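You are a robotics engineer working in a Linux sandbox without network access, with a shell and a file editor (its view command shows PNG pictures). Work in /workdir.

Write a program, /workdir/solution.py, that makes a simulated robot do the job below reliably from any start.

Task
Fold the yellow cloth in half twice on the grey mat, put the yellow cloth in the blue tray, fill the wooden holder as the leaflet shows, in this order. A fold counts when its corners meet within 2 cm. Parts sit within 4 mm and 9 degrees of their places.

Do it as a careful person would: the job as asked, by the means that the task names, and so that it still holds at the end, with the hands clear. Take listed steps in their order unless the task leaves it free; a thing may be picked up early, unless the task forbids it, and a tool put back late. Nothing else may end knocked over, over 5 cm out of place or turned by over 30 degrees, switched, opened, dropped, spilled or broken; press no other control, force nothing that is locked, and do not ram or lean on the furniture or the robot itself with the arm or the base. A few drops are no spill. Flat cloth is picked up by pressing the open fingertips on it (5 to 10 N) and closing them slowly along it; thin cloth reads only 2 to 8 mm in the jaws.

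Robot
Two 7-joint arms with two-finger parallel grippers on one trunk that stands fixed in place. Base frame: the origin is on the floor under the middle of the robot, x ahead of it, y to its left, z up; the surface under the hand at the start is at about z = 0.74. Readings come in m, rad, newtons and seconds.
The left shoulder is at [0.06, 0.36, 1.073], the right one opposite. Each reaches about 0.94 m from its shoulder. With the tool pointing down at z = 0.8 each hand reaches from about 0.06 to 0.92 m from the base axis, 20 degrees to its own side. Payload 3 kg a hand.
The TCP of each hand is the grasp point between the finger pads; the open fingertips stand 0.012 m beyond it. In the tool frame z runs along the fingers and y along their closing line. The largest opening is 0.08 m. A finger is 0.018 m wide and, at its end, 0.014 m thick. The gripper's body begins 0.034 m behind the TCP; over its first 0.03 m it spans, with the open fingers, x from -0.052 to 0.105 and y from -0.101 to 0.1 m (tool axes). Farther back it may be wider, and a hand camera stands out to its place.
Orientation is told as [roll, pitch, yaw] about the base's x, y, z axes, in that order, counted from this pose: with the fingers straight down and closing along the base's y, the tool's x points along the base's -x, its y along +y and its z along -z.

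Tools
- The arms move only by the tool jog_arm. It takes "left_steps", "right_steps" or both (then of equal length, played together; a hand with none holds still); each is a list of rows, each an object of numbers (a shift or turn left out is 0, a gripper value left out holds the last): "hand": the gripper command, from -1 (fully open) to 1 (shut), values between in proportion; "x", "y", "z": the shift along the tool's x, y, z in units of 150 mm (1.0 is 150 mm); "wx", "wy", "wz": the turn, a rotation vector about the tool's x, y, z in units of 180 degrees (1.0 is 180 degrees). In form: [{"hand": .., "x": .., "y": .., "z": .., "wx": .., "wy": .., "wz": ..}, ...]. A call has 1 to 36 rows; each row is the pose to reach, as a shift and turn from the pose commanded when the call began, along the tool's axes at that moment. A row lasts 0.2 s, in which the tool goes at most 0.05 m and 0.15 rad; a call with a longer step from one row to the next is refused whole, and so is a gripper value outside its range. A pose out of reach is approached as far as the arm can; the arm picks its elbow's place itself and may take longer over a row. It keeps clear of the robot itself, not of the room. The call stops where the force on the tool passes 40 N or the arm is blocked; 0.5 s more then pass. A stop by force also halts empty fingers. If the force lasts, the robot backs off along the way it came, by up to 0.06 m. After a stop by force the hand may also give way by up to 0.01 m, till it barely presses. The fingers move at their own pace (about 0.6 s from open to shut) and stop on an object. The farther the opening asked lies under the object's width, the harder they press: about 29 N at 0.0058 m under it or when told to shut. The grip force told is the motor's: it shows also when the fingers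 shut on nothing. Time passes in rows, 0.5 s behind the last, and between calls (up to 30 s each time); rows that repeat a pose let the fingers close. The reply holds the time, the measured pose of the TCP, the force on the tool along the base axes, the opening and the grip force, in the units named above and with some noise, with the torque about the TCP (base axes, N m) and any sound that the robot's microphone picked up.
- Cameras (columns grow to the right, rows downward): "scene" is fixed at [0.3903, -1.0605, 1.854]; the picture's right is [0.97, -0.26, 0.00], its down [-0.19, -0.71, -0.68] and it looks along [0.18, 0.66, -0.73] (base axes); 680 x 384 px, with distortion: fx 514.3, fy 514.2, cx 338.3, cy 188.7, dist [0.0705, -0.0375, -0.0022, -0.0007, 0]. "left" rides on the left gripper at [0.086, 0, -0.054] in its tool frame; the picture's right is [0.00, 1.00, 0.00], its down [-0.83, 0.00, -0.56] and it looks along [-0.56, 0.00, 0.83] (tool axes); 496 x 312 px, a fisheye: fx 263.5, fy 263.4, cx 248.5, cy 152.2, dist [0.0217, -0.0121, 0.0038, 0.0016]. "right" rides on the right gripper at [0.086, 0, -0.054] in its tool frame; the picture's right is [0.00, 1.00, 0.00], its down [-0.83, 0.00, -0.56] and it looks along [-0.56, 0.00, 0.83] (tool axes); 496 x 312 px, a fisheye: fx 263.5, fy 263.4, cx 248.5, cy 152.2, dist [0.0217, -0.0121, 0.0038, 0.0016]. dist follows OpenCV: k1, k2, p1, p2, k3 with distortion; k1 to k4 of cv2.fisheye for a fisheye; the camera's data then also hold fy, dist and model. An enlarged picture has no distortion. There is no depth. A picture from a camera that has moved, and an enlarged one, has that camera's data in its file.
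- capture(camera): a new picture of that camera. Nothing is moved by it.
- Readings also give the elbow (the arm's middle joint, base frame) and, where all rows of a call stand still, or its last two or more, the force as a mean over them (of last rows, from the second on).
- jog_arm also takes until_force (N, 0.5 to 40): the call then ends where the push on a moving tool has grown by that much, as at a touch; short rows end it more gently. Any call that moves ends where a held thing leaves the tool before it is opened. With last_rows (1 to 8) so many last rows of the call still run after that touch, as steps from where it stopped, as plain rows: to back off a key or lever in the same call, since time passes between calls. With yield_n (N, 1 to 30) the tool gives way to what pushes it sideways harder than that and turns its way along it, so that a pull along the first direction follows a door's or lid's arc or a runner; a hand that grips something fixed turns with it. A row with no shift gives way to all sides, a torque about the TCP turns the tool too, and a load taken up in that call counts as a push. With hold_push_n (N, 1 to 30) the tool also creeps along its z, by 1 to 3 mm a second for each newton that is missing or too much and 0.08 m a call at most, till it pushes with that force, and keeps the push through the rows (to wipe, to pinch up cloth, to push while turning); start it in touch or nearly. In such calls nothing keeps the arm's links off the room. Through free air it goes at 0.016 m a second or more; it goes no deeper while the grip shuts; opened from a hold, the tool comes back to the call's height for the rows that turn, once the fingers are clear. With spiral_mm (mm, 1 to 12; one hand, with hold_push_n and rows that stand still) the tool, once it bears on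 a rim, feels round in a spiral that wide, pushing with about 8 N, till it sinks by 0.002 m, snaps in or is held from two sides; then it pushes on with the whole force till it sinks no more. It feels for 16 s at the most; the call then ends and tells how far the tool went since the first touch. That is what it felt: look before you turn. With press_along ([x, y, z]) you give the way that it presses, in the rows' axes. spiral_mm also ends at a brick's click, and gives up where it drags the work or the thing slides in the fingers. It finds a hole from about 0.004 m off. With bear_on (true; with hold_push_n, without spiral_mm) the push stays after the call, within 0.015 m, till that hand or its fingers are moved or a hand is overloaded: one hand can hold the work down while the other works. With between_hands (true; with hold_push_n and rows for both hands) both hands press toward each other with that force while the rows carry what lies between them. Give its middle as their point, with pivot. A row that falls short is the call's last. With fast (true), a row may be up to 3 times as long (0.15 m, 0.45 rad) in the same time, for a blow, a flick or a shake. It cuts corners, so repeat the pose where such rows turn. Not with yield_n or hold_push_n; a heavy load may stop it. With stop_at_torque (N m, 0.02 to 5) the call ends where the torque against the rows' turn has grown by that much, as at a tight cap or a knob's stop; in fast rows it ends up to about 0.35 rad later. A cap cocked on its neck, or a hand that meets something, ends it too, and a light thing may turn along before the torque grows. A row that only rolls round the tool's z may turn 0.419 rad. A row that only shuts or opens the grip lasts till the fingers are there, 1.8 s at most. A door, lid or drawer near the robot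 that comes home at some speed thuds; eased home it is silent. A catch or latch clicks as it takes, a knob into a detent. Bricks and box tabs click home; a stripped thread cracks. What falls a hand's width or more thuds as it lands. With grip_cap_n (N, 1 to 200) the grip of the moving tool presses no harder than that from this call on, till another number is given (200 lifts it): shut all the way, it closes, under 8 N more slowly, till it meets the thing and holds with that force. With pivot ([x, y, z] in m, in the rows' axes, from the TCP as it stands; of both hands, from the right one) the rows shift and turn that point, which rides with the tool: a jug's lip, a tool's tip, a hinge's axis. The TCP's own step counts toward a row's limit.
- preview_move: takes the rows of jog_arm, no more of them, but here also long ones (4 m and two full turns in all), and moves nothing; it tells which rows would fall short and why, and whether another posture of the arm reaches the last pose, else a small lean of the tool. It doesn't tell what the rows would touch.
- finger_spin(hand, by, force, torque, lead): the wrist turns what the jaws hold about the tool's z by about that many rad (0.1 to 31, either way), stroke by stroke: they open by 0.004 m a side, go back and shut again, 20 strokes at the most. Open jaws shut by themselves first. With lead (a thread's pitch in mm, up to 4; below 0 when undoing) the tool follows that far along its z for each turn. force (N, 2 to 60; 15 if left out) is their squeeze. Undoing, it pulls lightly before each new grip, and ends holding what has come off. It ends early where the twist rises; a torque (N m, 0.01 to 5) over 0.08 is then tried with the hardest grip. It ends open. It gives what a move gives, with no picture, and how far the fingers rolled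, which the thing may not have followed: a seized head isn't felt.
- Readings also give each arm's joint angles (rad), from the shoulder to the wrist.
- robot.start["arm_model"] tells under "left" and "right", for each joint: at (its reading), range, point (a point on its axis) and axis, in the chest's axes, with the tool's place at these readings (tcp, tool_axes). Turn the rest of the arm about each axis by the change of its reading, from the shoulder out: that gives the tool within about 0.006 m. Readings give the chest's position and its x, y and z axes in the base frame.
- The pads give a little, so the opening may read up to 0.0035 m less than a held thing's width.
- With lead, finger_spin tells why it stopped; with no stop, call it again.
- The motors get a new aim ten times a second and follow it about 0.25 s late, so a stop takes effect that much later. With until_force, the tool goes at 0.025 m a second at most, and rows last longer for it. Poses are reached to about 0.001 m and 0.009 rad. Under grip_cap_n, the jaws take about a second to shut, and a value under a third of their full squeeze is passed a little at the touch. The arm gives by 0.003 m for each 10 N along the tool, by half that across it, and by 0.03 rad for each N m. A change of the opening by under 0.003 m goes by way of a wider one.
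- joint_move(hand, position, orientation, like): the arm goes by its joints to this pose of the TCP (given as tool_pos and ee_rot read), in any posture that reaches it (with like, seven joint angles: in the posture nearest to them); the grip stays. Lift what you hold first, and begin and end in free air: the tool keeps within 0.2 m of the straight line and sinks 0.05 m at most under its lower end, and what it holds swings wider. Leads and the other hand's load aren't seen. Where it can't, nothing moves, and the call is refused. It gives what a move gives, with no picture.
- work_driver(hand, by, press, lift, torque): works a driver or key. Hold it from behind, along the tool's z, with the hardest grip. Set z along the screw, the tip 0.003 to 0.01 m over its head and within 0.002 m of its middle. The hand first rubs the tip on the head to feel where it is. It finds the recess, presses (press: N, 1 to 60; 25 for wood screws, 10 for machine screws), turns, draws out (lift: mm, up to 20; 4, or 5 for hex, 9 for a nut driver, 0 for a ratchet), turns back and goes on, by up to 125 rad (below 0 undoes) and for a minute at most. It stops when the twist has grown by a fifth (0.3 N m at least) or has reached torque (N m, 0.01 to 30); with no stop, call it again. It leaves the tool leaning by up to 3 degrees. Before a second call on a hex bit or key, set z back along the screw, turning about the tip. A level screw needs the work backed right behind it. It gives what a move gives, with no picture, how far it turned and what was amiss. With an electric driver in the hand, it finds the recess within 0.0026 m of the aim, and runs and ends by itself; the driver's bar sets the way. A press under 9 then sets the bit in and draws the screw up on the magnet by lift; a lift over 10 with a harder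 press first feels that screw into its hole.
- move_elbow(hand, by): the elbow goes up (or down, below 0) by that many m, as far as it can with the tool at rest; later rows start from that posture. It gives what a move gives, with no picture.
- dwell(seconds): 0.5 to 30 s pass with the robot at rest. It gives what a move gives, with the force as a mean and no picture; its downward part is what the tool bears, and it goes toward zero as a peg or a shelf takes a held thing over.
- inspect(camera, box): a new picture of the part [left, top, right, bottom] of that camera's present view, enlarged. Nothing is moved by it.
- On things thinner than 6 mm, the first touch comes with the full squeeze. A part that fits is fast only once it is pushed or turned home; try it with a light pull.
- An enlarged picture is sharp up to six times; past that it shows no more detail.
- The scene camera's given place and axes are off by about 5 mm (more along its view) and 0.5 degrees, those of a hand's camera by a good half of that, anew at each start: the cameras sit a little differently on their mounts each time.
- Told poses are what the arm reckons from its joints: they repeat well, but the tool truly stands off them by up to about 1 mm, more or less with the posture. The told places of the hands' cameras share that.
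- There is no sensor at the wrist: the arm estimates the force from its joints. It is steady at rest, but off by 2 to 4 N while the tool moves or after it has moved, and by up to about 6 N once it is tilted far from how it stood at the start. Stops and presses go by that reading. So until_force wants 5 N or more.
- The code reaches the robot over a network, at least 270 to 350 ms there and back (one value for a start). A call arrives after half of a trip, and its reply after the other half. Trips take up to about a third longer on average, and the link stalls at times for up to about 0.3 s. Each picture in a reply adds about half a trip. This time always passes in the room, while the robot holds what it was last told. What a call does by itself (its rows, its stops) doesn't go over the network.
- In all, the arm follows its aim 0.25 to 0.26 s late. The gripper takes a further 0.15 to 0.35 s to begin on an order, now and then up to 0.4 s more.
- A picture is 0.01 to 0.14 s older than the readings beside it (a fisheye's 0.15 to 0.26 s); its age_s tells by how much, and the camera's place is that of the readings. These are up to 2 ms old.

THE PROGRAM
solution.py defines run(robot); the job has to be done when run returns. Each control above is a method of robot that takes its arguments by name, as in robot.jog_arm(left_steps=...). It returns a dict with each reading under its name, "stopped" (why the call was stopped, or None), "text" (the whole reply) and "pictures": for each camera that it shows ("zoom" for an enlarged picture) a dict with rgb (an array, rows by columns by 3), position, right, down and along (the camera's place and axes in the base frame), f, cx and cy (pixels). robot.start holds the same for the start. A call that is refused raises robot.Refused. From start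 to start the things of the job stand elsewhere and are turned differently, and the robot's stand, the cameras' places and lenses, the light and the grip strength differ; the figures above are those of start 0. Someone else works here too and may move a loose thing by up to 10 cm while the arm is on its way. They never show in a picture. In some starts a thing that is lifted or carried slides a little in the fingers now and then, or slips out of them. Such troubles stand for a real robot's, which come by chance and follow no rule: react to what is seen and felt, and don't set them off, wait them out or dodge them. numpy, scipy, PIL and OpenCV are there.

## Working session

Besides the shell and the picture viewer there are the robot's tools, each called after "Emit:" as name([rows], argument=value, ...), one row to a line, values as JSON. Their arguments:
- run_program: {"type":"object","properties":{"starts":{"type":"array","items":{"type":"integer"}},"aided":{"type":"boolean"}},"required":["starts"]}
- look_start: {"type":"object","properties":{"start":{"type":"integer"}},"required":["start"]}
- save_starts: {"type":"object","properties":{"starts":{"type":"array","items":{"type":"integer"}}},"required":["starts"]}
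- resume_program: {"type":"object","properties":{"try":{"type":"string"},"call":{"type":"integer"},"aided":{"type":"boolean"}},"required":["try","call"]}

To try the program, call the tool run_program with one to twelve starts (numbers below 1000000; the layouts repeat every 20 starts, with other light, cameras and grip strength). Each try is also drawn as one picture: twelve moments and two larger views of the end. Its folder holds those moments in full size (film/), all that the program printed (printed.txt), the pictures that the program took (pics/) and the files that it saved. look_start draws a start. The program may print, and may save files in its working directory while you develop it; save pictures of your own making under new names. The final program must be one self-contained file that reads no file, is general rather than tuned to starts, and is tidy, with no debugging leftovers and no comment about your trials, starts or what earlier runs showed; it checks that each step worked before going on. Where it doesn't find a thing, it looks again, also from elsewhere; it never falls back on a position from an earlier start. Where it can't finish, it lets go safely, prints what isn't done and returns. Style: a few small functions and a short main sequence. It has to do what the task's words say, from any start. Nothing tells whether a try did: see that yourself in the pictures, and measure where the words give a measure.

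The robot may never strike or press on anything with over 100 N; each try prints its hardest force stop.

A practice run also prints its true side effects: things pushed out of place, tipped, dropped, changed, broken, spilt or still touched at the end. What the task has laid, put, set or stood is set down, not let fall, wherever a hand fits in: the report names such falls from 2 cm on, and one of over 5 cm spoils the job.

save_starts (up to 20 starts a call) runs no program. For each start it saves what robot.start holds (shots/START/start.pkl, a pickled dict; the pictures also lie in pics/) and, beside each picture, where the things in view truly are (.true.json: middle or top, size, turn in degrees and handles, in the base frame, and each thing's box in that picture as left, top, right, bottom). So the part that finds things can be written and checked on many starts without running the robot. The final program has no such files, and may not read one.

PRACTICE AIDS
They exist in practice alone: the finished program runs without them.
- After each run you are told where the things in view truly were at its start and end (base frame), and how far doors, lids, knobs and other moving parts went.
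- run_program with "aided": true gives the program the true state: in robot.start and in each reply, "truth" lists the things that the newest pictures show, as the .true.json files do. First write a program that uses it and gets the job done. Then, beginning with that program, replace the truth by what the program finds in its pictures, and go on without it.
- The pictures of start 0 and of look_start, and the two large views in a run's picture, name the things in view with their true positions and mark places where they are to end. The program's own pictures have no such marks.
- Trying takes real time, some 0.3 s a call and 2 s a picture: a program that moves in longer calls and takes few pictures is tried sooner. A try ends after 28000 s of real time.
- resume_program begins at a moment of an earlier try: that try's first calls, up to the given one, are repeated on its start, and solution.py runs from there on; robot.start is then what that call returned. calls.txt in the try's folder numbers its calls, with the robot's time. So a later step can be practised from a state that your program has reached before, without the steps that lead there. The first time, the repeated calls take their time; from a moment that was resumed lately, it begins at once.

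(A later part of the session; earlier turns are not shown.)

View /workdir/v/a.png

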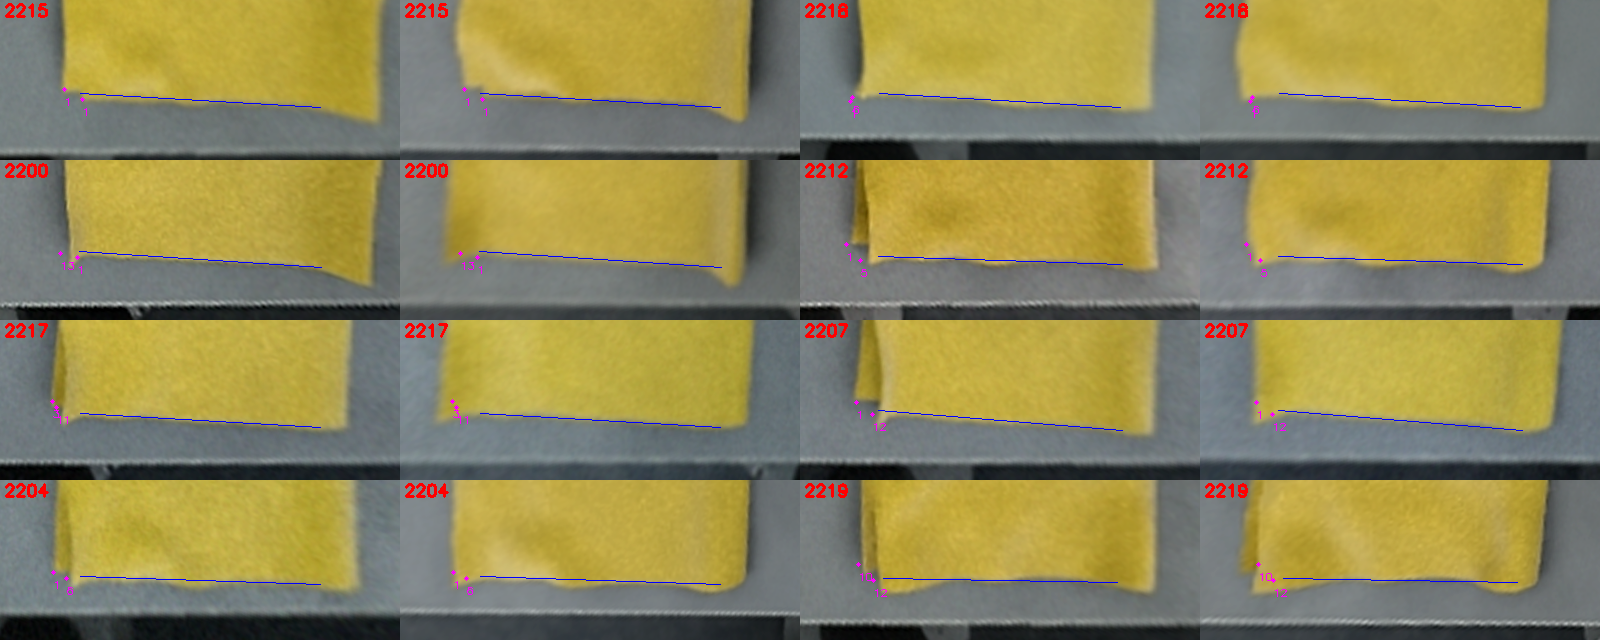

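```bash
cd /workdir && wc -l src/*.py && cat src/e_cloth.py
```

```text
  176 src/a_base.py
  141 src/b_view.py
  239 src/c_cell.py
  356 src/d_parts.py
   36 src/dbg.py
   32 src/e1.py
   18 src/e2.py
   58 src/e3.py
   11 src/e4.py
   68 src/e5.py
   22 src/e6.py
   13 src/e7.py
   27 src/e8.py
  437 src/e_cloth.py
   48 src/f_main.py
  119 src/xlib.py
 1801 total
# ---------------------------------------------------------------- the cloth

CLOTH = 0.292
TOUCH = MAT + TIPS
OVERHANG = 0.012
INSET = 0.012


def cloth_outline(cell, views, z=MAT + 0.002):
    """Points about 2 mm apart round the largest yellow patch on the mat, anticlockwise."""
    xs, ys = cell.front + np.arange(-0.06, 0.56, 0.0015), np.arange(-0.4, 0.75, 0.0015)
    points = grid(xs, ys, [z]).reshape(len(xs), len(ys), 3)
    total = weight = 0
    for view in views:
        view.cover(placed(cell.parts[0].bulk * 1.2, cell.parts[0].place))
        pixels = view.pixels(points)
        shown = view.read("clear", pixels) / norm(points - view.eye) ** 4
        total, weight = total + shown * view.read("yellow", pixels), weight + shown
    patches = cv2.findContours(np.uint8(total > weight / 2), cv2.RETR_EXTERNAL, cv2.CHAIN_APPROX_NONE)[0]
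    if not patches or max(map(cv2.contourArea, patches)) < 700:
        raise Trouble("the cloth does not show")
    columns, rows = max(patches, key=cv2.contourArea)[:, 0].T
    return np.c_[xs[rows], ys[columns]]


def loose_ends(cell):
    """Two pointed ends on a crumpled cloth's near side, by hand, and the ways from them into the cloth; or None."""
    outline = cell.cloth
    before, after = (unit(np.roll(outline, k, 0) - outline) for k in (14, -14))
    pointed = np.minimum(wrap(bearing(after) - bearing(-before)), 100)
    inward = unit(before + after + unit(outline.mean(0) - outline))
    choices = []
    for turn in (0, 25, -25, 50, -50):
        picks = [np.argmax(outline @ way(180 + turn - 68 * SIDE[hand]) + 0.0006 * pointed) for hand in HANDS]
        left, right = outline[picks]
        facing = wrap(bearing(left - right) - 90)
        if 0.135 < norm(left - right) < 0.33 and abs(facing) < 60 and all(
                end[0] > cell.front and norm(end - shoulder(hand)[:2]) < 0.82 for hand, end in zip(HANDS, (left, right))):
            choices.append((max(((left - outline) @ way(facing)).max(), 0.04) + 0.0005 * abs(turn), picks))
    return [dict(zip(HANDS, points[min(choices)[1]])) for points in (outline, inward)] if choices else None


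def square_up(outline):
    """A flat cloth's corners (near left, near right, far right, far left) and its ways ahead and to the left."""
    ahead, left = way(wrap(cv2.minAreaRect(np.float32(outline))[2], 0, 90) + vec(0, 90))
    diagonals = left - ahead, -left - ahead, ahead - left, ahead + left
    return outline[(outline @ np.transpose(diagonals)).argmax(0)], ahead, left


def long_axis(outline):
    """The middle of a rectangular outline, and the bearing of its longer sides."""
    corners = cv2.boxPoints(cv2.minAreaRect(np.float32(outline)))
    return corners.mean(0), wrap(bearing(max(np.diff(corners, axis=0), key=norm)), 45, 180)


def is_neat(outline, length, slack):
    """Whether an outline is a rectangle of this length, and half as wide as the cloth."""
    sides = np.sort(cv2.minAreaRect(np.float32(outline))[1])
    return (abs(sides - (CLOTH / 2 + 0.005, length + 0.011)).max() < slack
            and cv2.contourArea(np.float32(outline)) > (0.94 - 5 * slack) * sides.prod())


def lies_open(cell):
    """Whether a whole edge of the cloth lies straight on the near side."""
    (near_left, near_right, _, _), ahead, _ = square_up(cell.cloth)
    hem = np.linspace(near_left, near_right, 20)
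    return (abs(norm(near_left - near_right) - CLOTH) < 0.022 and cKDTree(cell.cloth).query(hem)[0].max() < 0.012
            and np.ptp(cell.cloth @ ahead) > 0.19)


def standby(cell, hand, y):
    """A pose for a hand to wait in while the other works at y."""
    return vec(max(cell.front + 0.08, 0.55), SIDE[hand] * max(SIDE[hand] * y + 0.3, 0.2), 1.02, -90 * SIDE[hand], 0, 0, 0.08)


def look_at_cloth(cell):
    """Takes the cloth's outline from above, following it if it isn't where it was."""
    for _ in range(3):
        near, y = cell.cloth[:, 0].min(), (cell.cloth[:, 1].min() + cell.cloth[:, 1].max()) / 2
        goals = {"left": vec(min(near + 0.07, 0.68), y, 1.02, 0, -15, 0, 0.08), "right": standby(cell, "right", y)}
        cell.move({hand: cell.route(hand, stretched(hand, goal), 0.95) for hand, goal in goals.items()})
        cell.unwind(*HANDS)
        view = cell.look("left")
        notice_changes(cell, view)
        try:
            cell.cloth = cloth_outline(cell, [view])
        except Trouble:
            cell.cloth = cloth_outline(cell, survey_views(cell))
        log(cell, "LOOK", np.round(cv2.minAreaRect(np.float32(cell.cloth))[1], 3), round(cv2.contourArea(np.float32(cell.cloth)), 4), cloth_truth(cell))  #dbg
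        if cell.cloth[:, 0].min() > near - 0.035 and abs(cell.cloth[:, 1].mean() - y) < 0.06:
            return


def clear_lane(cell):
    """Picks a strip of the mat between tray and holder to work on, and stands aside the parts that crowd it."""
    lanes = np.arange(-0.15, 0.141, 0.005)
    boxes = cell.obstacles(cell.leaflet, *cell.parts)
    room = abs(boxes[(boxes[:, 0] < cell.front + 0.28) & (boxes[:, 2] > MAT), 1] - lanes[:, None]).min(1, initial=0.17)
    cell.lane = lanes[np.argmax(room + 0.1 * lanes)]
    limit = min(cell.lane - CLOTH / 2, cell.cloth[:, 1].min() + 0.01) - 0.135
    part = max(cell.parts, key=lambda part: placed(part.bulk, part.place)[:, 1].max())
    if placed(part.bulk, part.place)[:, 1].max() < limit:
        return True
    park(cell, "left")
    locate(cell, part, False)
    return make_room(cell, part, left_limit=limit - 0.02)


def shut_hands(cell):
    return [hand for hand in HANDS if cell.opening[hand] < 0.005]


def check_grip(cell, least=0.0008):
    if any(cell.width(hand) < least for hand in shut_hands(cell)):
        raise Trouble("the cloth is not in the fingers")


def jaw_yaw(hand, inward):
    """The yaw at which the jaws close along a way."""
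    return wrap(bearing(inward) - 90, -75 * SIDE[hand], 180)


def first_yellow(view, edge, inward):
    """Where the cloth begins, going inward, near where it is thought to."""
    spots = edge + grid(*[np.arange(-0.04, 0.04, 0.001)] * 2) @ way(bearing(inward) + vec(0, 90))
    yellow = [view.at("yellow", np.c_[spots + inward * a, np.full(len(spots), MAT + 0.002)]) for a in (0, 0.003, 0.006)]
    spots = spots[np.min(yellow, 0) > 0.45]
    if len(spots) < 50 or (spots[0] - edge) @ inward < -0.038:
        raise Trouble("the cloth is not where it was")
    return spots[:8].mean(0)


def pinch(cell, spots, inward):
    """Presses the open fingertips on either side of each spot and shuts the outer one on the inner."""
    yaws = {hand: jaw_yaw(hand, inward) for hand in spots}
    poses = {hand: stretched(hand, vec(spot - 0.002 * inward, TOUCH, yaws[hand], 1.7 * inward + 7 * way(yaws[hand]), 0.044))
             for hand, spot in spots.items()}
    cell.must_move({hand: [moved(pose, up=0.05)] * 3 + [moved(pose, up=0.02)] for hand, pose in poses.items()}, 0.025)
    cell.move({hand: [moved(pose, up=-0.01)] for hand, pose in poses.items()}, 0.003, until_force=6)
    poses = {hand: moved(pose, z=cell.pose(hand)[2]) for hand, pose in poses.items()}
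    cell.move({hand: [pose] * 3 + [moved(pose, 0.022 * inward, opening=0)] * 3 for hand, pose in poses.items()},
              0.0025, hold_push_n=7)
    if cell.now["stopped"]:
        raise Trouble("the pinch was stopped")
    cell.move({hand: [moved(cell.pose(hand), up=0.04)] for hand in spots}, 0.01)
    log(cell, "PINCH", [cell.width(hand) for hand in spots], cloth_truth(cell))  #dbg
    check_grip(cell)


def release(cell):
    """Opens the jaws and lifts them off the cloth."""
    poses = {hand: moved(cell.pose(hand), up=0.003, opening=0.04) for hand in shut_hands(cell)}
    cell.move({hand: [pose] * 3 + [moved(pose, up=0.035)] for hand, pose in poses.items()}, 0.006)


def abreast(cell, span, x, z):
    """Paths that bring the shut hands, a span apart across the lane, to a distance from the table's edge and a height."""
    return {hand: [stretched(hand, vec(cell.front + x, cell.lane + SIDE[hand] * span / 2, z, -90 * SIDE[hand], 0, -5 * SIDE[hand], 0))]
            for hand in shut_hands(cell)}


def hold_out(cell, span, x, z, step=0.025, **options):
    cell.move(abreast(cell, span, x, z), step, **options)
    check_grip(cell)


def draw_onto_mat(cell, span):
    """Draws the hanging cloth over the table's edge till its hem lies on the mat."""
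    hands, z = shut_hands(cell), 0.915
    hold_out(cell, span, -0.025, cell.pose(hands[0])[2])
    hold_out(cell, span, -0.01, z + 0.04)
    for _ in range(10):
        hold_out(cell, span, 0.19, z)
        cell.cloth = cloth_outline(cell, [cell.look(hand) for hand in hands])
        short = cell.front + 0.012 - cell.cloth[:, 0].min()
        log(cell, "drawn", short, cloth_truth(cell))  #dbg
        if short < 0:
            break
        z += 0.007 + 0.6 * short


def lay_out(cell):
    """Lets the held cloth hang, pulls it taut if both hands have it, and lays it out on the mat."""
    hands, span = shut_hands(cell), 0
    if len(hands) == 2:
        hold_out(cell, np.clip(norm((cell.pose("left") - cell.pose("right"))[:2]), 0.125, 0.16), 0.12, 1.1)
        hold_out(cell, 0.268, 0.12, 1.1, 0.003, until_force=9)
        span = cell.pose("left")[1] - cell.pose("right")[1] - 0.005
    else:
        idle = HANDS[hands[0] == "left"]
        cell.go(idle, standby(cell, idle, cell.lane))
        hold_out(cell, span, 0.12, 1.16)
    log(cell, "span", span, cloth_truth(cell))  #dbg
    draw_onto_mat(cell, span)
    reach, points = min(cell.cloth[:, 0].min() + 0.275, cell.front + 0.305, 0.84), cell.obstacles()
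    while reach > cell.front + 0.22 and min(clearance(moved(pose, opening=0.04), points) for (pose,) in
                                            abreast(cell, span, reach - cell.front, TOUCH + 0.015).values()) < 0.006:
        reach -= 0.01
    hold_out(cell, span, reach - cell.front, TOUCH + 0.018)
    release(cell)
    cell.cloth, cell.folds = grid([cell.front, reach], [cell.lane]), 0


def spread(cell):
    """Takes the cloth by two near ends and lays it out; by turns with all layers there and with the top one alone."""
    ends, ways = loose_ends(cell)
    inward, left = way(bearing(ends["left"] - ends["right"]) - vec(90, 0))
    deeper = 0.022 * (cell.folds > 0 or cell.history.count(spread) % 3 == 0)
    poses = {hand: vec(end, TOUCH, jaw_yaw(hand, inward), -7 * left * SIDE[hand], 0.08) for hand, end in ends.items()}
    cell.must_move({hand: cell.route(hand, moved(pose, up=0.07), 0.9) for hand, pose in poses.items()})
    spots = {hand: first_yellow(cell.look(hand), ends[hand], ways[hand]) + 0.019 * ways[hand] + deeper * inward for hand in HANDS}
    apart = max(0, 0.112 - (spots["left"] - spots["right"]) @ left) / 2
    pinch(cell, {hand: spot + apart * left * SIDE[hand] for hand, spot in spots.items()}, inward)
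    lay_out(cell)


def gather(cell):
    """Takes the cloth up by one hand, wherever it lies, and lays it out."""
    spots = np.vstack([cell.cloth[::4] * (1 - k) + cell.cloth.mean(0) * k for k in np.arange(0.1, 1, 0.1)])
    depths = np.array([cv2.pointPolygonTest(np.float32(cell.cloth), tuple(spot), True) for spot in spots])
    room = np.minimum(cKDTree(cell.obstacles(cell.tray)[:, :2]).query(spots)[0] - 0.04, spots[:, 0] - cell.front - 0.02)
    spot = spots[np.argmax(np.minimum(depths, room).clip(max=0.02) - 0.05 * (spots[:, 0] + abs(spots[:, 1] - spots[:, 1].mean())))]
    cell.go("left", stretched("left", vec(spot, TOUCH + 0.09, -90, 0, 0, 0.044)), 0.9)
    pinch(cell, {"left": spot}, way(0))
    cell.move({"left": [stretched("left", moved(cell.pose("left"), z=1.0))]}, 0.025)
    lay_out(cell)


def hem_corners(outline, width):
    """The two near corners, left and right, as they would lie if their tips lay flat."""
    tips = np.array([outline[np.argmax(outline @ (-1, SIDE[hand]))] for hand in HANDS])
    corners = []
    for hand, tip in zip(HANDS, tips):
        ways = way(bearing(tips[0] - tips[1]) - vec(90, 90 + 90 * SIDE[hand]))
        offsets = (outline - tip) @ ways.T
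        sides = [offsets[(abs(offsets[:, 1 - k] - 0.032) < 0.012) & (abs(offsets[:, k]) < 0.019), k] for k in (0, 1)]
        if min(map(len, sides)) < 4:
            raise Trouble("a corner of the cloth does not lie flat")
        corners.append(tip + [np.median(side) for side in sides] @ ways)
    if abs(norm(corners[0] - corners[1]) / width - 1) > 0.1:
        raise Trouble("the cloth's hem does not lie straight")
    return np.array(corners)


def pressing(hem):
    """Poses of both shut hands on the cloth, a little behind the corners of its hem."""
    facing = bearing(hem[0] - hem[1]) - 90
    ahead, left = way(facing + vec(0, 90))
    poses = {hand: vec(corner + 0.04 * ahead - 0.015 * left * SIDE[hand], TOUCH, facing - 90 * SIDE[hand], -4 * left * SIDE[hand], 0)
             for hand, corner in zip(HANDS, hem)}
    return {hand: stretched(hand, pose, 0.34) for hand, pose in poses.items()}


def hover(cell, poses):
    """Takes the cloth's outline from close above these poses."""
    cell.must_move({hand: cell.route(hand, moved(pose, up=0.06), MAT) + [moved(pose, up=0.06)] for hand, pose in poses.items()}, 0.025)
    cell.cloth = cloth_outline(cell, [cell.look(hand) for hand in poses])


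def slide(cell, push, first, *later):
    """Presses on the flat cloth, slides it along through these poses of the hands and takes its new outline."""
    cell.must_move({hand: cell.route(hand, moved(pose, up=0.04), MAT) + [moved(pose, up=0.018)] for hand, pose in first.items()})
    cell.move({hand: [moved(pose, up=-0.006)] for hand, pose in first.items()}, 0.003, until_force=5)
    cell.move({hand: [cell.pose(hand)] * 3 + [moved(poses[hand], z=cell.pose(hand)[2]) for poses in later + later[-1:]]
               for hand in first}, 0.004, hold_push_n=push)
    log(cell, "pressed", [round(cell.pose(hand)[2] - TOUCH, 4) for hand in first], cell.now["left_joint angles"])  #dbg
    hover(cell, later[-1])
    log(cell, "slid", round(cell.cloth[:, 0].min() - cell.front, 4), cloth_truth(cell))  #dbg


def jut_out(cell, width):
    """Slides the cloth into the lane, till its hem juts over the table's edge. Gives the hem's corners."""
    hover(cell, pressing(hem_corners(cell.cloth, width)))
    for _ in range(3):
        hem = hem_corners(cell.cloth, width)
        inland = hem[:, 0].min() > cell.front - 0.002
        goal = grid([cell.front + (-OVERHANG if inland else 0.035)], cell.lane + norm(hem[0] - hem[1]) * vec(0.5, -0.5))
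        slide(cell, 6, pressing(hem), pressing(goal))
        if inland and cKDTree(cell.cloth).query(goal)[0].max() < 0.016:
            return goal
    raise Trouble("the cloth's hem does not come to the table's edge")


def pad_pose(hold, ahead, z, lean, opening):
    """The pose with the tip of the near pad ahead of a hold (x, y, yaw, facing) and z above the mat."""
    x, y, yaw, facing = hold
    pose = vec((x, y) + ahead * way(facing), MAT + z, yaw, lean * way(facing), opening)
    pose[:3] += tool_axes(pose) @ (0, np.sign(facing - yaw) * opening / 2, -TIPS)
    return pose


def pad_paths(holds, *steps):
    """Paths of the hands through steps (ahead, z, lean, opening) from their holds."""
    return {hand: [stretched(hand, pad_pose(hold, *step)) for step in steps] for hand, hold in holds.items()}


def feel_edge(cell):
    """Finds the table's edge exactly, by a light touch."""
    start, end = (pad_pose((cell.front, 0, -90, 0), x, -0.006, 25, 0.04) for x in (-0.012, 0.02))
    goals = {"left": start, "right": standby(cell, "right", 0)}
    cell.must_move({hand: cell.route(hand, goal, 0.95) for hand, goal in goals.items()})
    cell.move({"left": [end]}, 0.002, until_force=5)
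    beyond = 0.02 + cell.pose("left")[0] - end[0]
    log(cell, "edge felt", cell.front, beyond)  #dbg
    cell.move({"left": [start]})
    if -0.006 < beyond < 0.016:
        cell.front += beyond
        return True
    return False


def scoop(cell, holds, lean, thickness):
    """Takes the hem where it juts over the table's edge: the near finger rises under it and the far one shuts on that."""
    starts = pad_paths(holds, (-0.028, 0.04, lean, 0.08), (-0.028, -0.018, lean, 0.08))
    cell.must_move({hand: cell.route(hand, above, MAT) + [above, start] for hand, (above, start) in starts.items()}, 0.025)
    log(cell, "joints", [cell.now[hand + "_joint angles"][4:6] for hand in holds], cloth_truth(cell))  #dbg
    cell.must_move(pad_paths(holds, (-0.013, -0.018, lean, 0.08), (-0.0025, -0.002, lean, 0.08), (-0.002, 0.003, lean, 0.07),
                             (0.009, 0.02, lean, 0.02), *[(0.009, 0.02, lean, 0)] * 3), 0.0025)
    cell.look(next(iter(holds))); log(cell, "SCOOP", [cell.width(hand) for hand in holds], cloth_truth(cell))  #dbg
    if min(cell.width(hand) for hand in holds) < thickness:
        cell.move(pad_paths(holds, (0.045, 0.012, lean, 0)), 0.008)
        release(cell)
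        raise Trouble("the fingers did not get all of the hem")


def lay_hem(cell, holds, x, height):
    """Lays down a hem that is held x from its edge, lets go of it, and strokes and presses it flat with the far finger."""
    cell.must_move(pad_paths(holds, (x, height + 0.007, 18, 0)), 0.008)
    cell.look(next(iter(holds))); log(cell, "laid", np.round(list(holds.values()), 3)[:, :2].ravel(), cloth_truth(cell))  #dbg
    check_grip(cell)
    cell.must_move(pad_paths(holds, *[(x - 0.022, height + 0.001, 14, 0.024)] * 4), 0.004)
    cell.look(next(iter(holds))); log(cell, "opened", cloth_truth(cell))  #dbg
    cell.must_move(pad_paths(holds, (-0.019, height + 0.005, 0, 0.024)), 0.004)
    cell.move(pad_paths(holds, (-0.019, height - 0.009, 0, 0.024)), 0.002, until_force=5)
    cell.must_move(pad_paths(holds, (-0.019, 0.06, 0, 0.024)), 0.015)


def corner_holds(hem, span):
    """Holds for both hands, a span apart on a hem."""
    left = unit(hem[0] - hem[1])
    return {hand: vec(hem.mean(0) + left * SIDE[hand] * span / 2, bearing(left) - vec(90 + 90 * SIDE[hand], 90)) for hand in HANDS}


def fold(cell):
    """Takes the near edge in both hands, draws the cloth onto the mat anew and lays that edge on the other."""
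    width, thickness = (CLOTH / 2 + 0.004, 0.004) if cell.folds else (CLOTH, 0.002)
    hem = jut_out(cell, width)
    span = min(width, norm(hem[0] - hem[1])) - 2 * INSET
    scoop(cell, corner_holds(hem + (OVERHANG, 0), span), 18, 0.45 * thickness)
    hold_out(cell, span, 0.15, 1.08)
    draw_onto_mat(cell, span)
    hem = hem_corners(cell.cloth, width)
    cell.cloth, cell.folds = np.vstack([hem, hem + (CLOTH / 2, 0)]), cell.folds + 1
    holds = corner_holds(hem, span)
    cell.must_move(pad_paths(holds, (0.16, 0.12, 0, 0), (0.12, 0.1, 8, 0), (0.06, 0.055, 15, 0)), 0.015)
    lay_hem(cell, holds, 0.02, 2 * thickness)


def turn_strip(cell):
    """Turns the once folded cloth on the mat till it lies along the lane, its fold on the right."""
    middle, along = long_axis(cell.cloth)
    inland = cell.front + 0.17, cell.lane
    slide(cell, 8, *({"left": vec(spot, TOUCH, yaw, 0, 0, 0.08)} for spot, yaw in ((middle, along - 90), (inland, along - 90), (inland, -90))))


def point_out(cell):
    """Turns and slides the packet till its loose corners point over the table's edge. Gives their y."""
    for _ in range(5):
        corners = cv2.boxPoints(cv2.minAreaRect(np.float32(cell.cloth)))
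        middle, tip = corners.mean(0), cell.cloth[cell.cloth[:, 0] < cell.cloth[:, 0].min() + 0.02]
        facing, short = bearing(middle - corners[np.argmax(corners @ way(160))]), tip[:, 0].min() - cell.front + 0.02
        if abs(facing) < 14 and abs(short) < 0.004:
            return (tip[:, 1].min() + tip[:, 1].max()) / 2
        start = vec(middle - 0.025 * way(facing), TOUCH, facing, 0, 0, 0.07)
        end = moved(start, (-short, 0)) if abs(facing) < 14 else vec(cell.front + 0.06, middle[1], TOUCH, 0, 0, 0, 0.07)
        slide(cell, 8, {"left": start}, {"left": end})
    raise Trouble("the folded cloth does not come to the table's edge")


def stow(cell):
    """Takes the packet by its four corners and lays it in the tray, along the diagonal that is in easiest reach."""
    holds = {"left": vec(cell.front, point_out(cell), -90, 0)}
    scoop(cell, holds, 25, 0.0032)
    cell.must_move(pad_paths(holds, (0.03, 0.06, 25, 0), (0.08, 0.13, 25, 0), (0.14, 0.185, 20, 0), (0.16, 0.245, 15, 0)), 0.015)
    steps = (0.2, 0.245, 15, 0), (0.2, 0.19, 22, 0), (0.165, 0.16, 25, 0), (0.095, 0.095, 25, 0), (0.06, 0.05, 22, 0)
    for _ in range(3):
        tray = cell.tray.place
        choices = [vec(tray[:2] - 0.095 * way(facing), facing - 90, facing) for facing in wrap(tray[3] + 45, 45, 90) + vec(0, 90)]
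        holds = {"left": min(choices, key=lambda hold: max(arm_length("left", pad_pose(hold, *step)) for step in steps))}
        cell.move(pad_paths(holds, steps[0]), 0.02)
        notice_changes(cell, cell.look("left"))
        if norm((cell.tray.place - tray)[:2]) < 0.01:
            break
    check_grip(cell)
    cell.move(pad_paths(holds, *steps), 0.014)
    cell.cloth = grid([-0.1, 0.1], [0]) + cell.tray.place[:2]
    lay_hem(cell, holds, 0.028, 0.012)


def lies_in_tray(cell, slack):
    """Looks from straight above whether the cloth lies neatly folded within the tray's walls."""
    cell.go("left", stretched("left", vec(cell.cloth.mean(0) - (0.01, 0.03), 1.01, -90, 0, 15, 0.08)))
    view = cell.look("left")
    find(cell, cell.tray, [view], span=(0.03, 0.03))
    outline = cloth_outline(cell, [view], MAT + 0.01)
    log(cell, "LOOK", np.round(cv2.minAreaRect(np.float32(outline))[1], 3), round(cv2.contourArea(np.float32(outline)), 4), cloth_truth(cell))  #dbg
    inside = abs((outline - cell.tray.place[:2]) @ way(cell.tray.place[3] + vec(0, 90)).T).max() < 0.112
    return inside and is_neat(outline, CLOTH / 2, slack)


def next_step(cell, slack):
    """What the cloth on the mat needs next. A fold that isn't neat, or a step that keeps failing, means starting over."""
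    if cell.folds == 2 and is_neat(cell.cloth, CLOTH / 2, slack):
        steps = [stow]
    elif cell.folds == 1 and is_neat(cell.cloth, CLOTH, slack):
        steps = [fold if abs(long_axis(cell.cloth)[1]) < 20 else turn_strip]
    else:
        steps = [fold] * bool(lies_open(cell) and not cell.folds)
    steps += [spread] * bool(loose_ends(cell))
    return next((step for step in steps if cell.history[1:][-3:] != [step] * 3), gather)


def work_cloth(cell):
    """Looks at the cloth and does what it needs next. Tells whether it lies folded in the tray."""
    look_at_cloth(cell)
    slack = 0.011 + 0.0005 * len(cell.history)
    in_tray = norm(cell.cloth.mean(0) - cell.tray.place[:2]) < 0.13
    if in_tray and cell.folds == 2 and lies_in_tray(cell, slack):
        return True
    if not clear_lane(cell):
        return False
    cell.history.append(gather if in_tray else next_step(cell, slack))
    log(cell, "STEP", cell.history[-1].__name__)  #dbg
    cell.history[-1](cell)
    return False
```

```bash
cd /workdir && cat src/a_base.py
```

```text
"""Folds the yellow cloth twice, lays it in the blue tray and fills the wooden holder.

Lengths are in metres and angles in degrees, in the base frame.
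A hand pose is (x, y, z, yaw, lean_x, lean_y, opening); the lean is the way the fingers point.
A thing's place is (x, y, z, yaw, tip, spin): its middle, and turns about its z, y and z.
"""
from contextlib import suppress

import cv2
import numpy as np
from scipy.spatial import cKDTree
from scipy.spatial.transform import Rotation

MAT = 0.74
TIPS = 0.012
HANDS = ("left", "right")
SIDE = {"left": 1, "right": -1}
FINGERS_DOWN = np.diag([-1.0, 1.0, -1.0])


class Trouble(Exception):
    """A step did not work."""


# ---------------------------------------------------------------- geometry

def vec(*parts):
    return np.hstack(parts).astype(float)


def norm(v):
    return np.linalg.norm(v, axis=-1)


def unit(v):
    return v / (norm(v)[..., None] + 1e-12)


def way(angle):
    return np.stack([np.cos(np.radians(angle)), np.sin(np.radians(angle))], -1)


def bearing(v):
    return np.degrees(np.arctan2(v[..., 1], v[..., 0]))


def wrap(angle, near=0.0, period=360.0):
    return near + (angle - near + period / 2) % period - period / 2


def grid(*axes):
    return np.stack(np.meshgrid(*axes, indexing="ij"), -1).reshape(-1, len(axes)).astype(float)


def leaning(lean):
    return Rotation.from_rotvec(np.radians([lean[1], -lean[0], 0])).as_matrix()


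def tool_axes(pose):
    return leaning(pose[4:6]) @ Rotation.from_euler("z", pose[3], degrees=True).as_matrix() @ FINGERS_DOWN


def hand_pose(hand, position, axes, opening):
    """The pose of a tool with these axes; its yaw is counted within the wrist's range."""
    lean = unit(axes[:2, 2]) * np.degrees(np.arccos(np.clip(-axes[2, 2], -1, 1)))
    yaw = bearing((leaning(lean).T @ axes @ FINGERS_DOWN)[:2, 0])
    return vec(position, wrap(yaw, easy_yaw(hand, position)), lean, opening)


def shoulder(hand):
    return vec(0.06, 0.36 * SIDE[hand], 1.073)


def easy_yaw(hand, position):
    """The yaw in the middle of the wrist's range."""
    return bearing(position[:2] - shoulder(hand)[:2]) - 45 * SIDE[hand]


def arm_length(hand, pose):
    """How far the wrist is from the shoulder."""
    along = tool_axes(pose)[:, 2]
    flange = pose[:3] - 0.207 * along - shoulder(hand)
    return norm(flange - 0.088 * unit(flange - along * (flange @ along)))


def within_reach(hand, pose):
    return 0.27 < arm_length(hand, pose) < 0.706 and abs(pose[3] - easy_yaw(hand, pose)) < 140


def moved(pose, by=(0, 0), up=0.0, z=None, opening=None):
    """A copy of a pose, shifted, set to a height or given another opening."""
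    pose = np.array(pose, float)
    pose[:2] += by
    pose[2] = pose[2] + up if z is None else z
    if opening is not None:
        pose[6] = opening
    return pose


def placed(points, places):
    """A thing's own points in the base frame, for one place or for many."""
    places = np.asarray(places, float)
    axes = Rotation.from_euler("ZYZ", places[..., 3:6], degrees=True).as_matrix()
    return places[..., None, :3] + points @ np.swapaxes(axes, -1, -2)


def turned(*profile):
    """Points on the rims of a round solid, from its (height, radius) pairs."""
    return np.array([vec(r * way(a), z) for z, r in profile for a in range(0, 360, 20)])


def block(x, y, z):
    return grid([-x / 2, x / 2], [-y / 2, y / 2], [0, z])


# ---------------------------------------------------------------- the things of the job

class Thing:
    """A rigid thing: the convex solids it shows, by colour, points that fill it, and where it was last seen."""

    def __init__(self, name, height, radius, solids, bulk=None, **facts):
        if bulk is None:
            rims = np.vstack([points for _, points in solids] + [turned((height, 0.002))])
            bulk = np.vstack([rims[rims[:, 2] > 0][::2] * (1, 1, k) for k in np.linspace(0, 1, 7)])
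        self.name, self.height, self.radius = name, height, radius
        self.solids = [(tone, points - (0, 0, height / 2)) for tone, points in solids]
        self.bulk = bulk - (0, 0, height / 2)
        self.place = self.label = self.period = None
        self.seated = False
        self.__dict__.update(facts)


def make_parts():
    """The parts in the leaflet's order. A pocket is (x, y, radius or half sides), a label (colour, low, high).

    A part is taken at one of its grips (heights) when it stands, and at its waist when it lies.
    """
    return [
        Thing("oil bottle", 0.094, 0.0135,
              [("yellow", turned((0, 0.0135), (0.059, 0.0135), (0.067, 0.008))),
               ("red", turned((0.067, 0.008), (0.076, 0.008)))],
              pocket=(0.024, -0.066, 0.015), grips=[0.078], grip_width=0.018, waist=0.08,
              label=("yellow", 0.025, 0.047)),
        Thing("cleaner bottle", 0.1, 0.0185,
              [("blue", turned((0, 0.0185), (0.072, 0.0185), (0.083, 0.0105))),
               ("white", turned((0.083, 0.0105), (0.1, 0.0105)))],
              pocket=(0.022, -0.012, 0.02), grips=[0.095], grip_width=0.023, waist=0.064,
              label=("blue", 0.028, 0.058)),
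        Thing("finger cot jar", 0.058, 0.025,
              [("white", turned((0, 0.024), (0.058, 0.025))), ("white", turned((0.058, 0.0248)))],
              pocket=(0.0, 0.052, 0.0255), grips=[0.05, 0.054], grip_width=0.05, waist=0.048,
              label=("green", 0.031, 0.042)),
        Thing("deburring stone", 0.075, 0.0135,
              [("orange", block(0.0115, 0.0245, 0.075))],
              pocket=(-0.0305, -0.012, 0.007, 0.0135), grips=[0.063, 0.067, 0.071], grip_width=0.025, waist=0.065,
              period=180),
        Thing("dusting brush", 0.094, 0.0115,
              [("black", turned((0, 0.0085), (0.053, 0.0085))),
               ("brown", turned((0.066, 0.008), (0.086, 0.0115), (0.094, 0.008)))],
              pocket=(-0.026, -0.066, 0.01), grips=[0.064, 0.068], grip_width=0.02, waist=0.064),
    ]


def make_box(name, tone, x, y, period):
    top = grid(np.linspace(-x / 2, x / 2, 13), np.linspace(-y / 2, y / 2, 13), [0.014, 0.028])
    return Thing(name, 0.028, np.hypot(x, y) / 2, [(tone, block(x, y, 0.028))], top, period=period)


def make_leaflet():
    def sheet(across, upward):
        return np.array([(0.084 * (k - 1), y, 0.265 * k) for y, k in grid(across, upward)])

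    return Thing("leaflet", 0.265, 0.23, [("white", sheet([-0.21, 0.21], [0, 1]))],
                 sheet(np.linspace(-0.25, 0.25, 26), np.linspace(0, 1, 14)), period=360)
```

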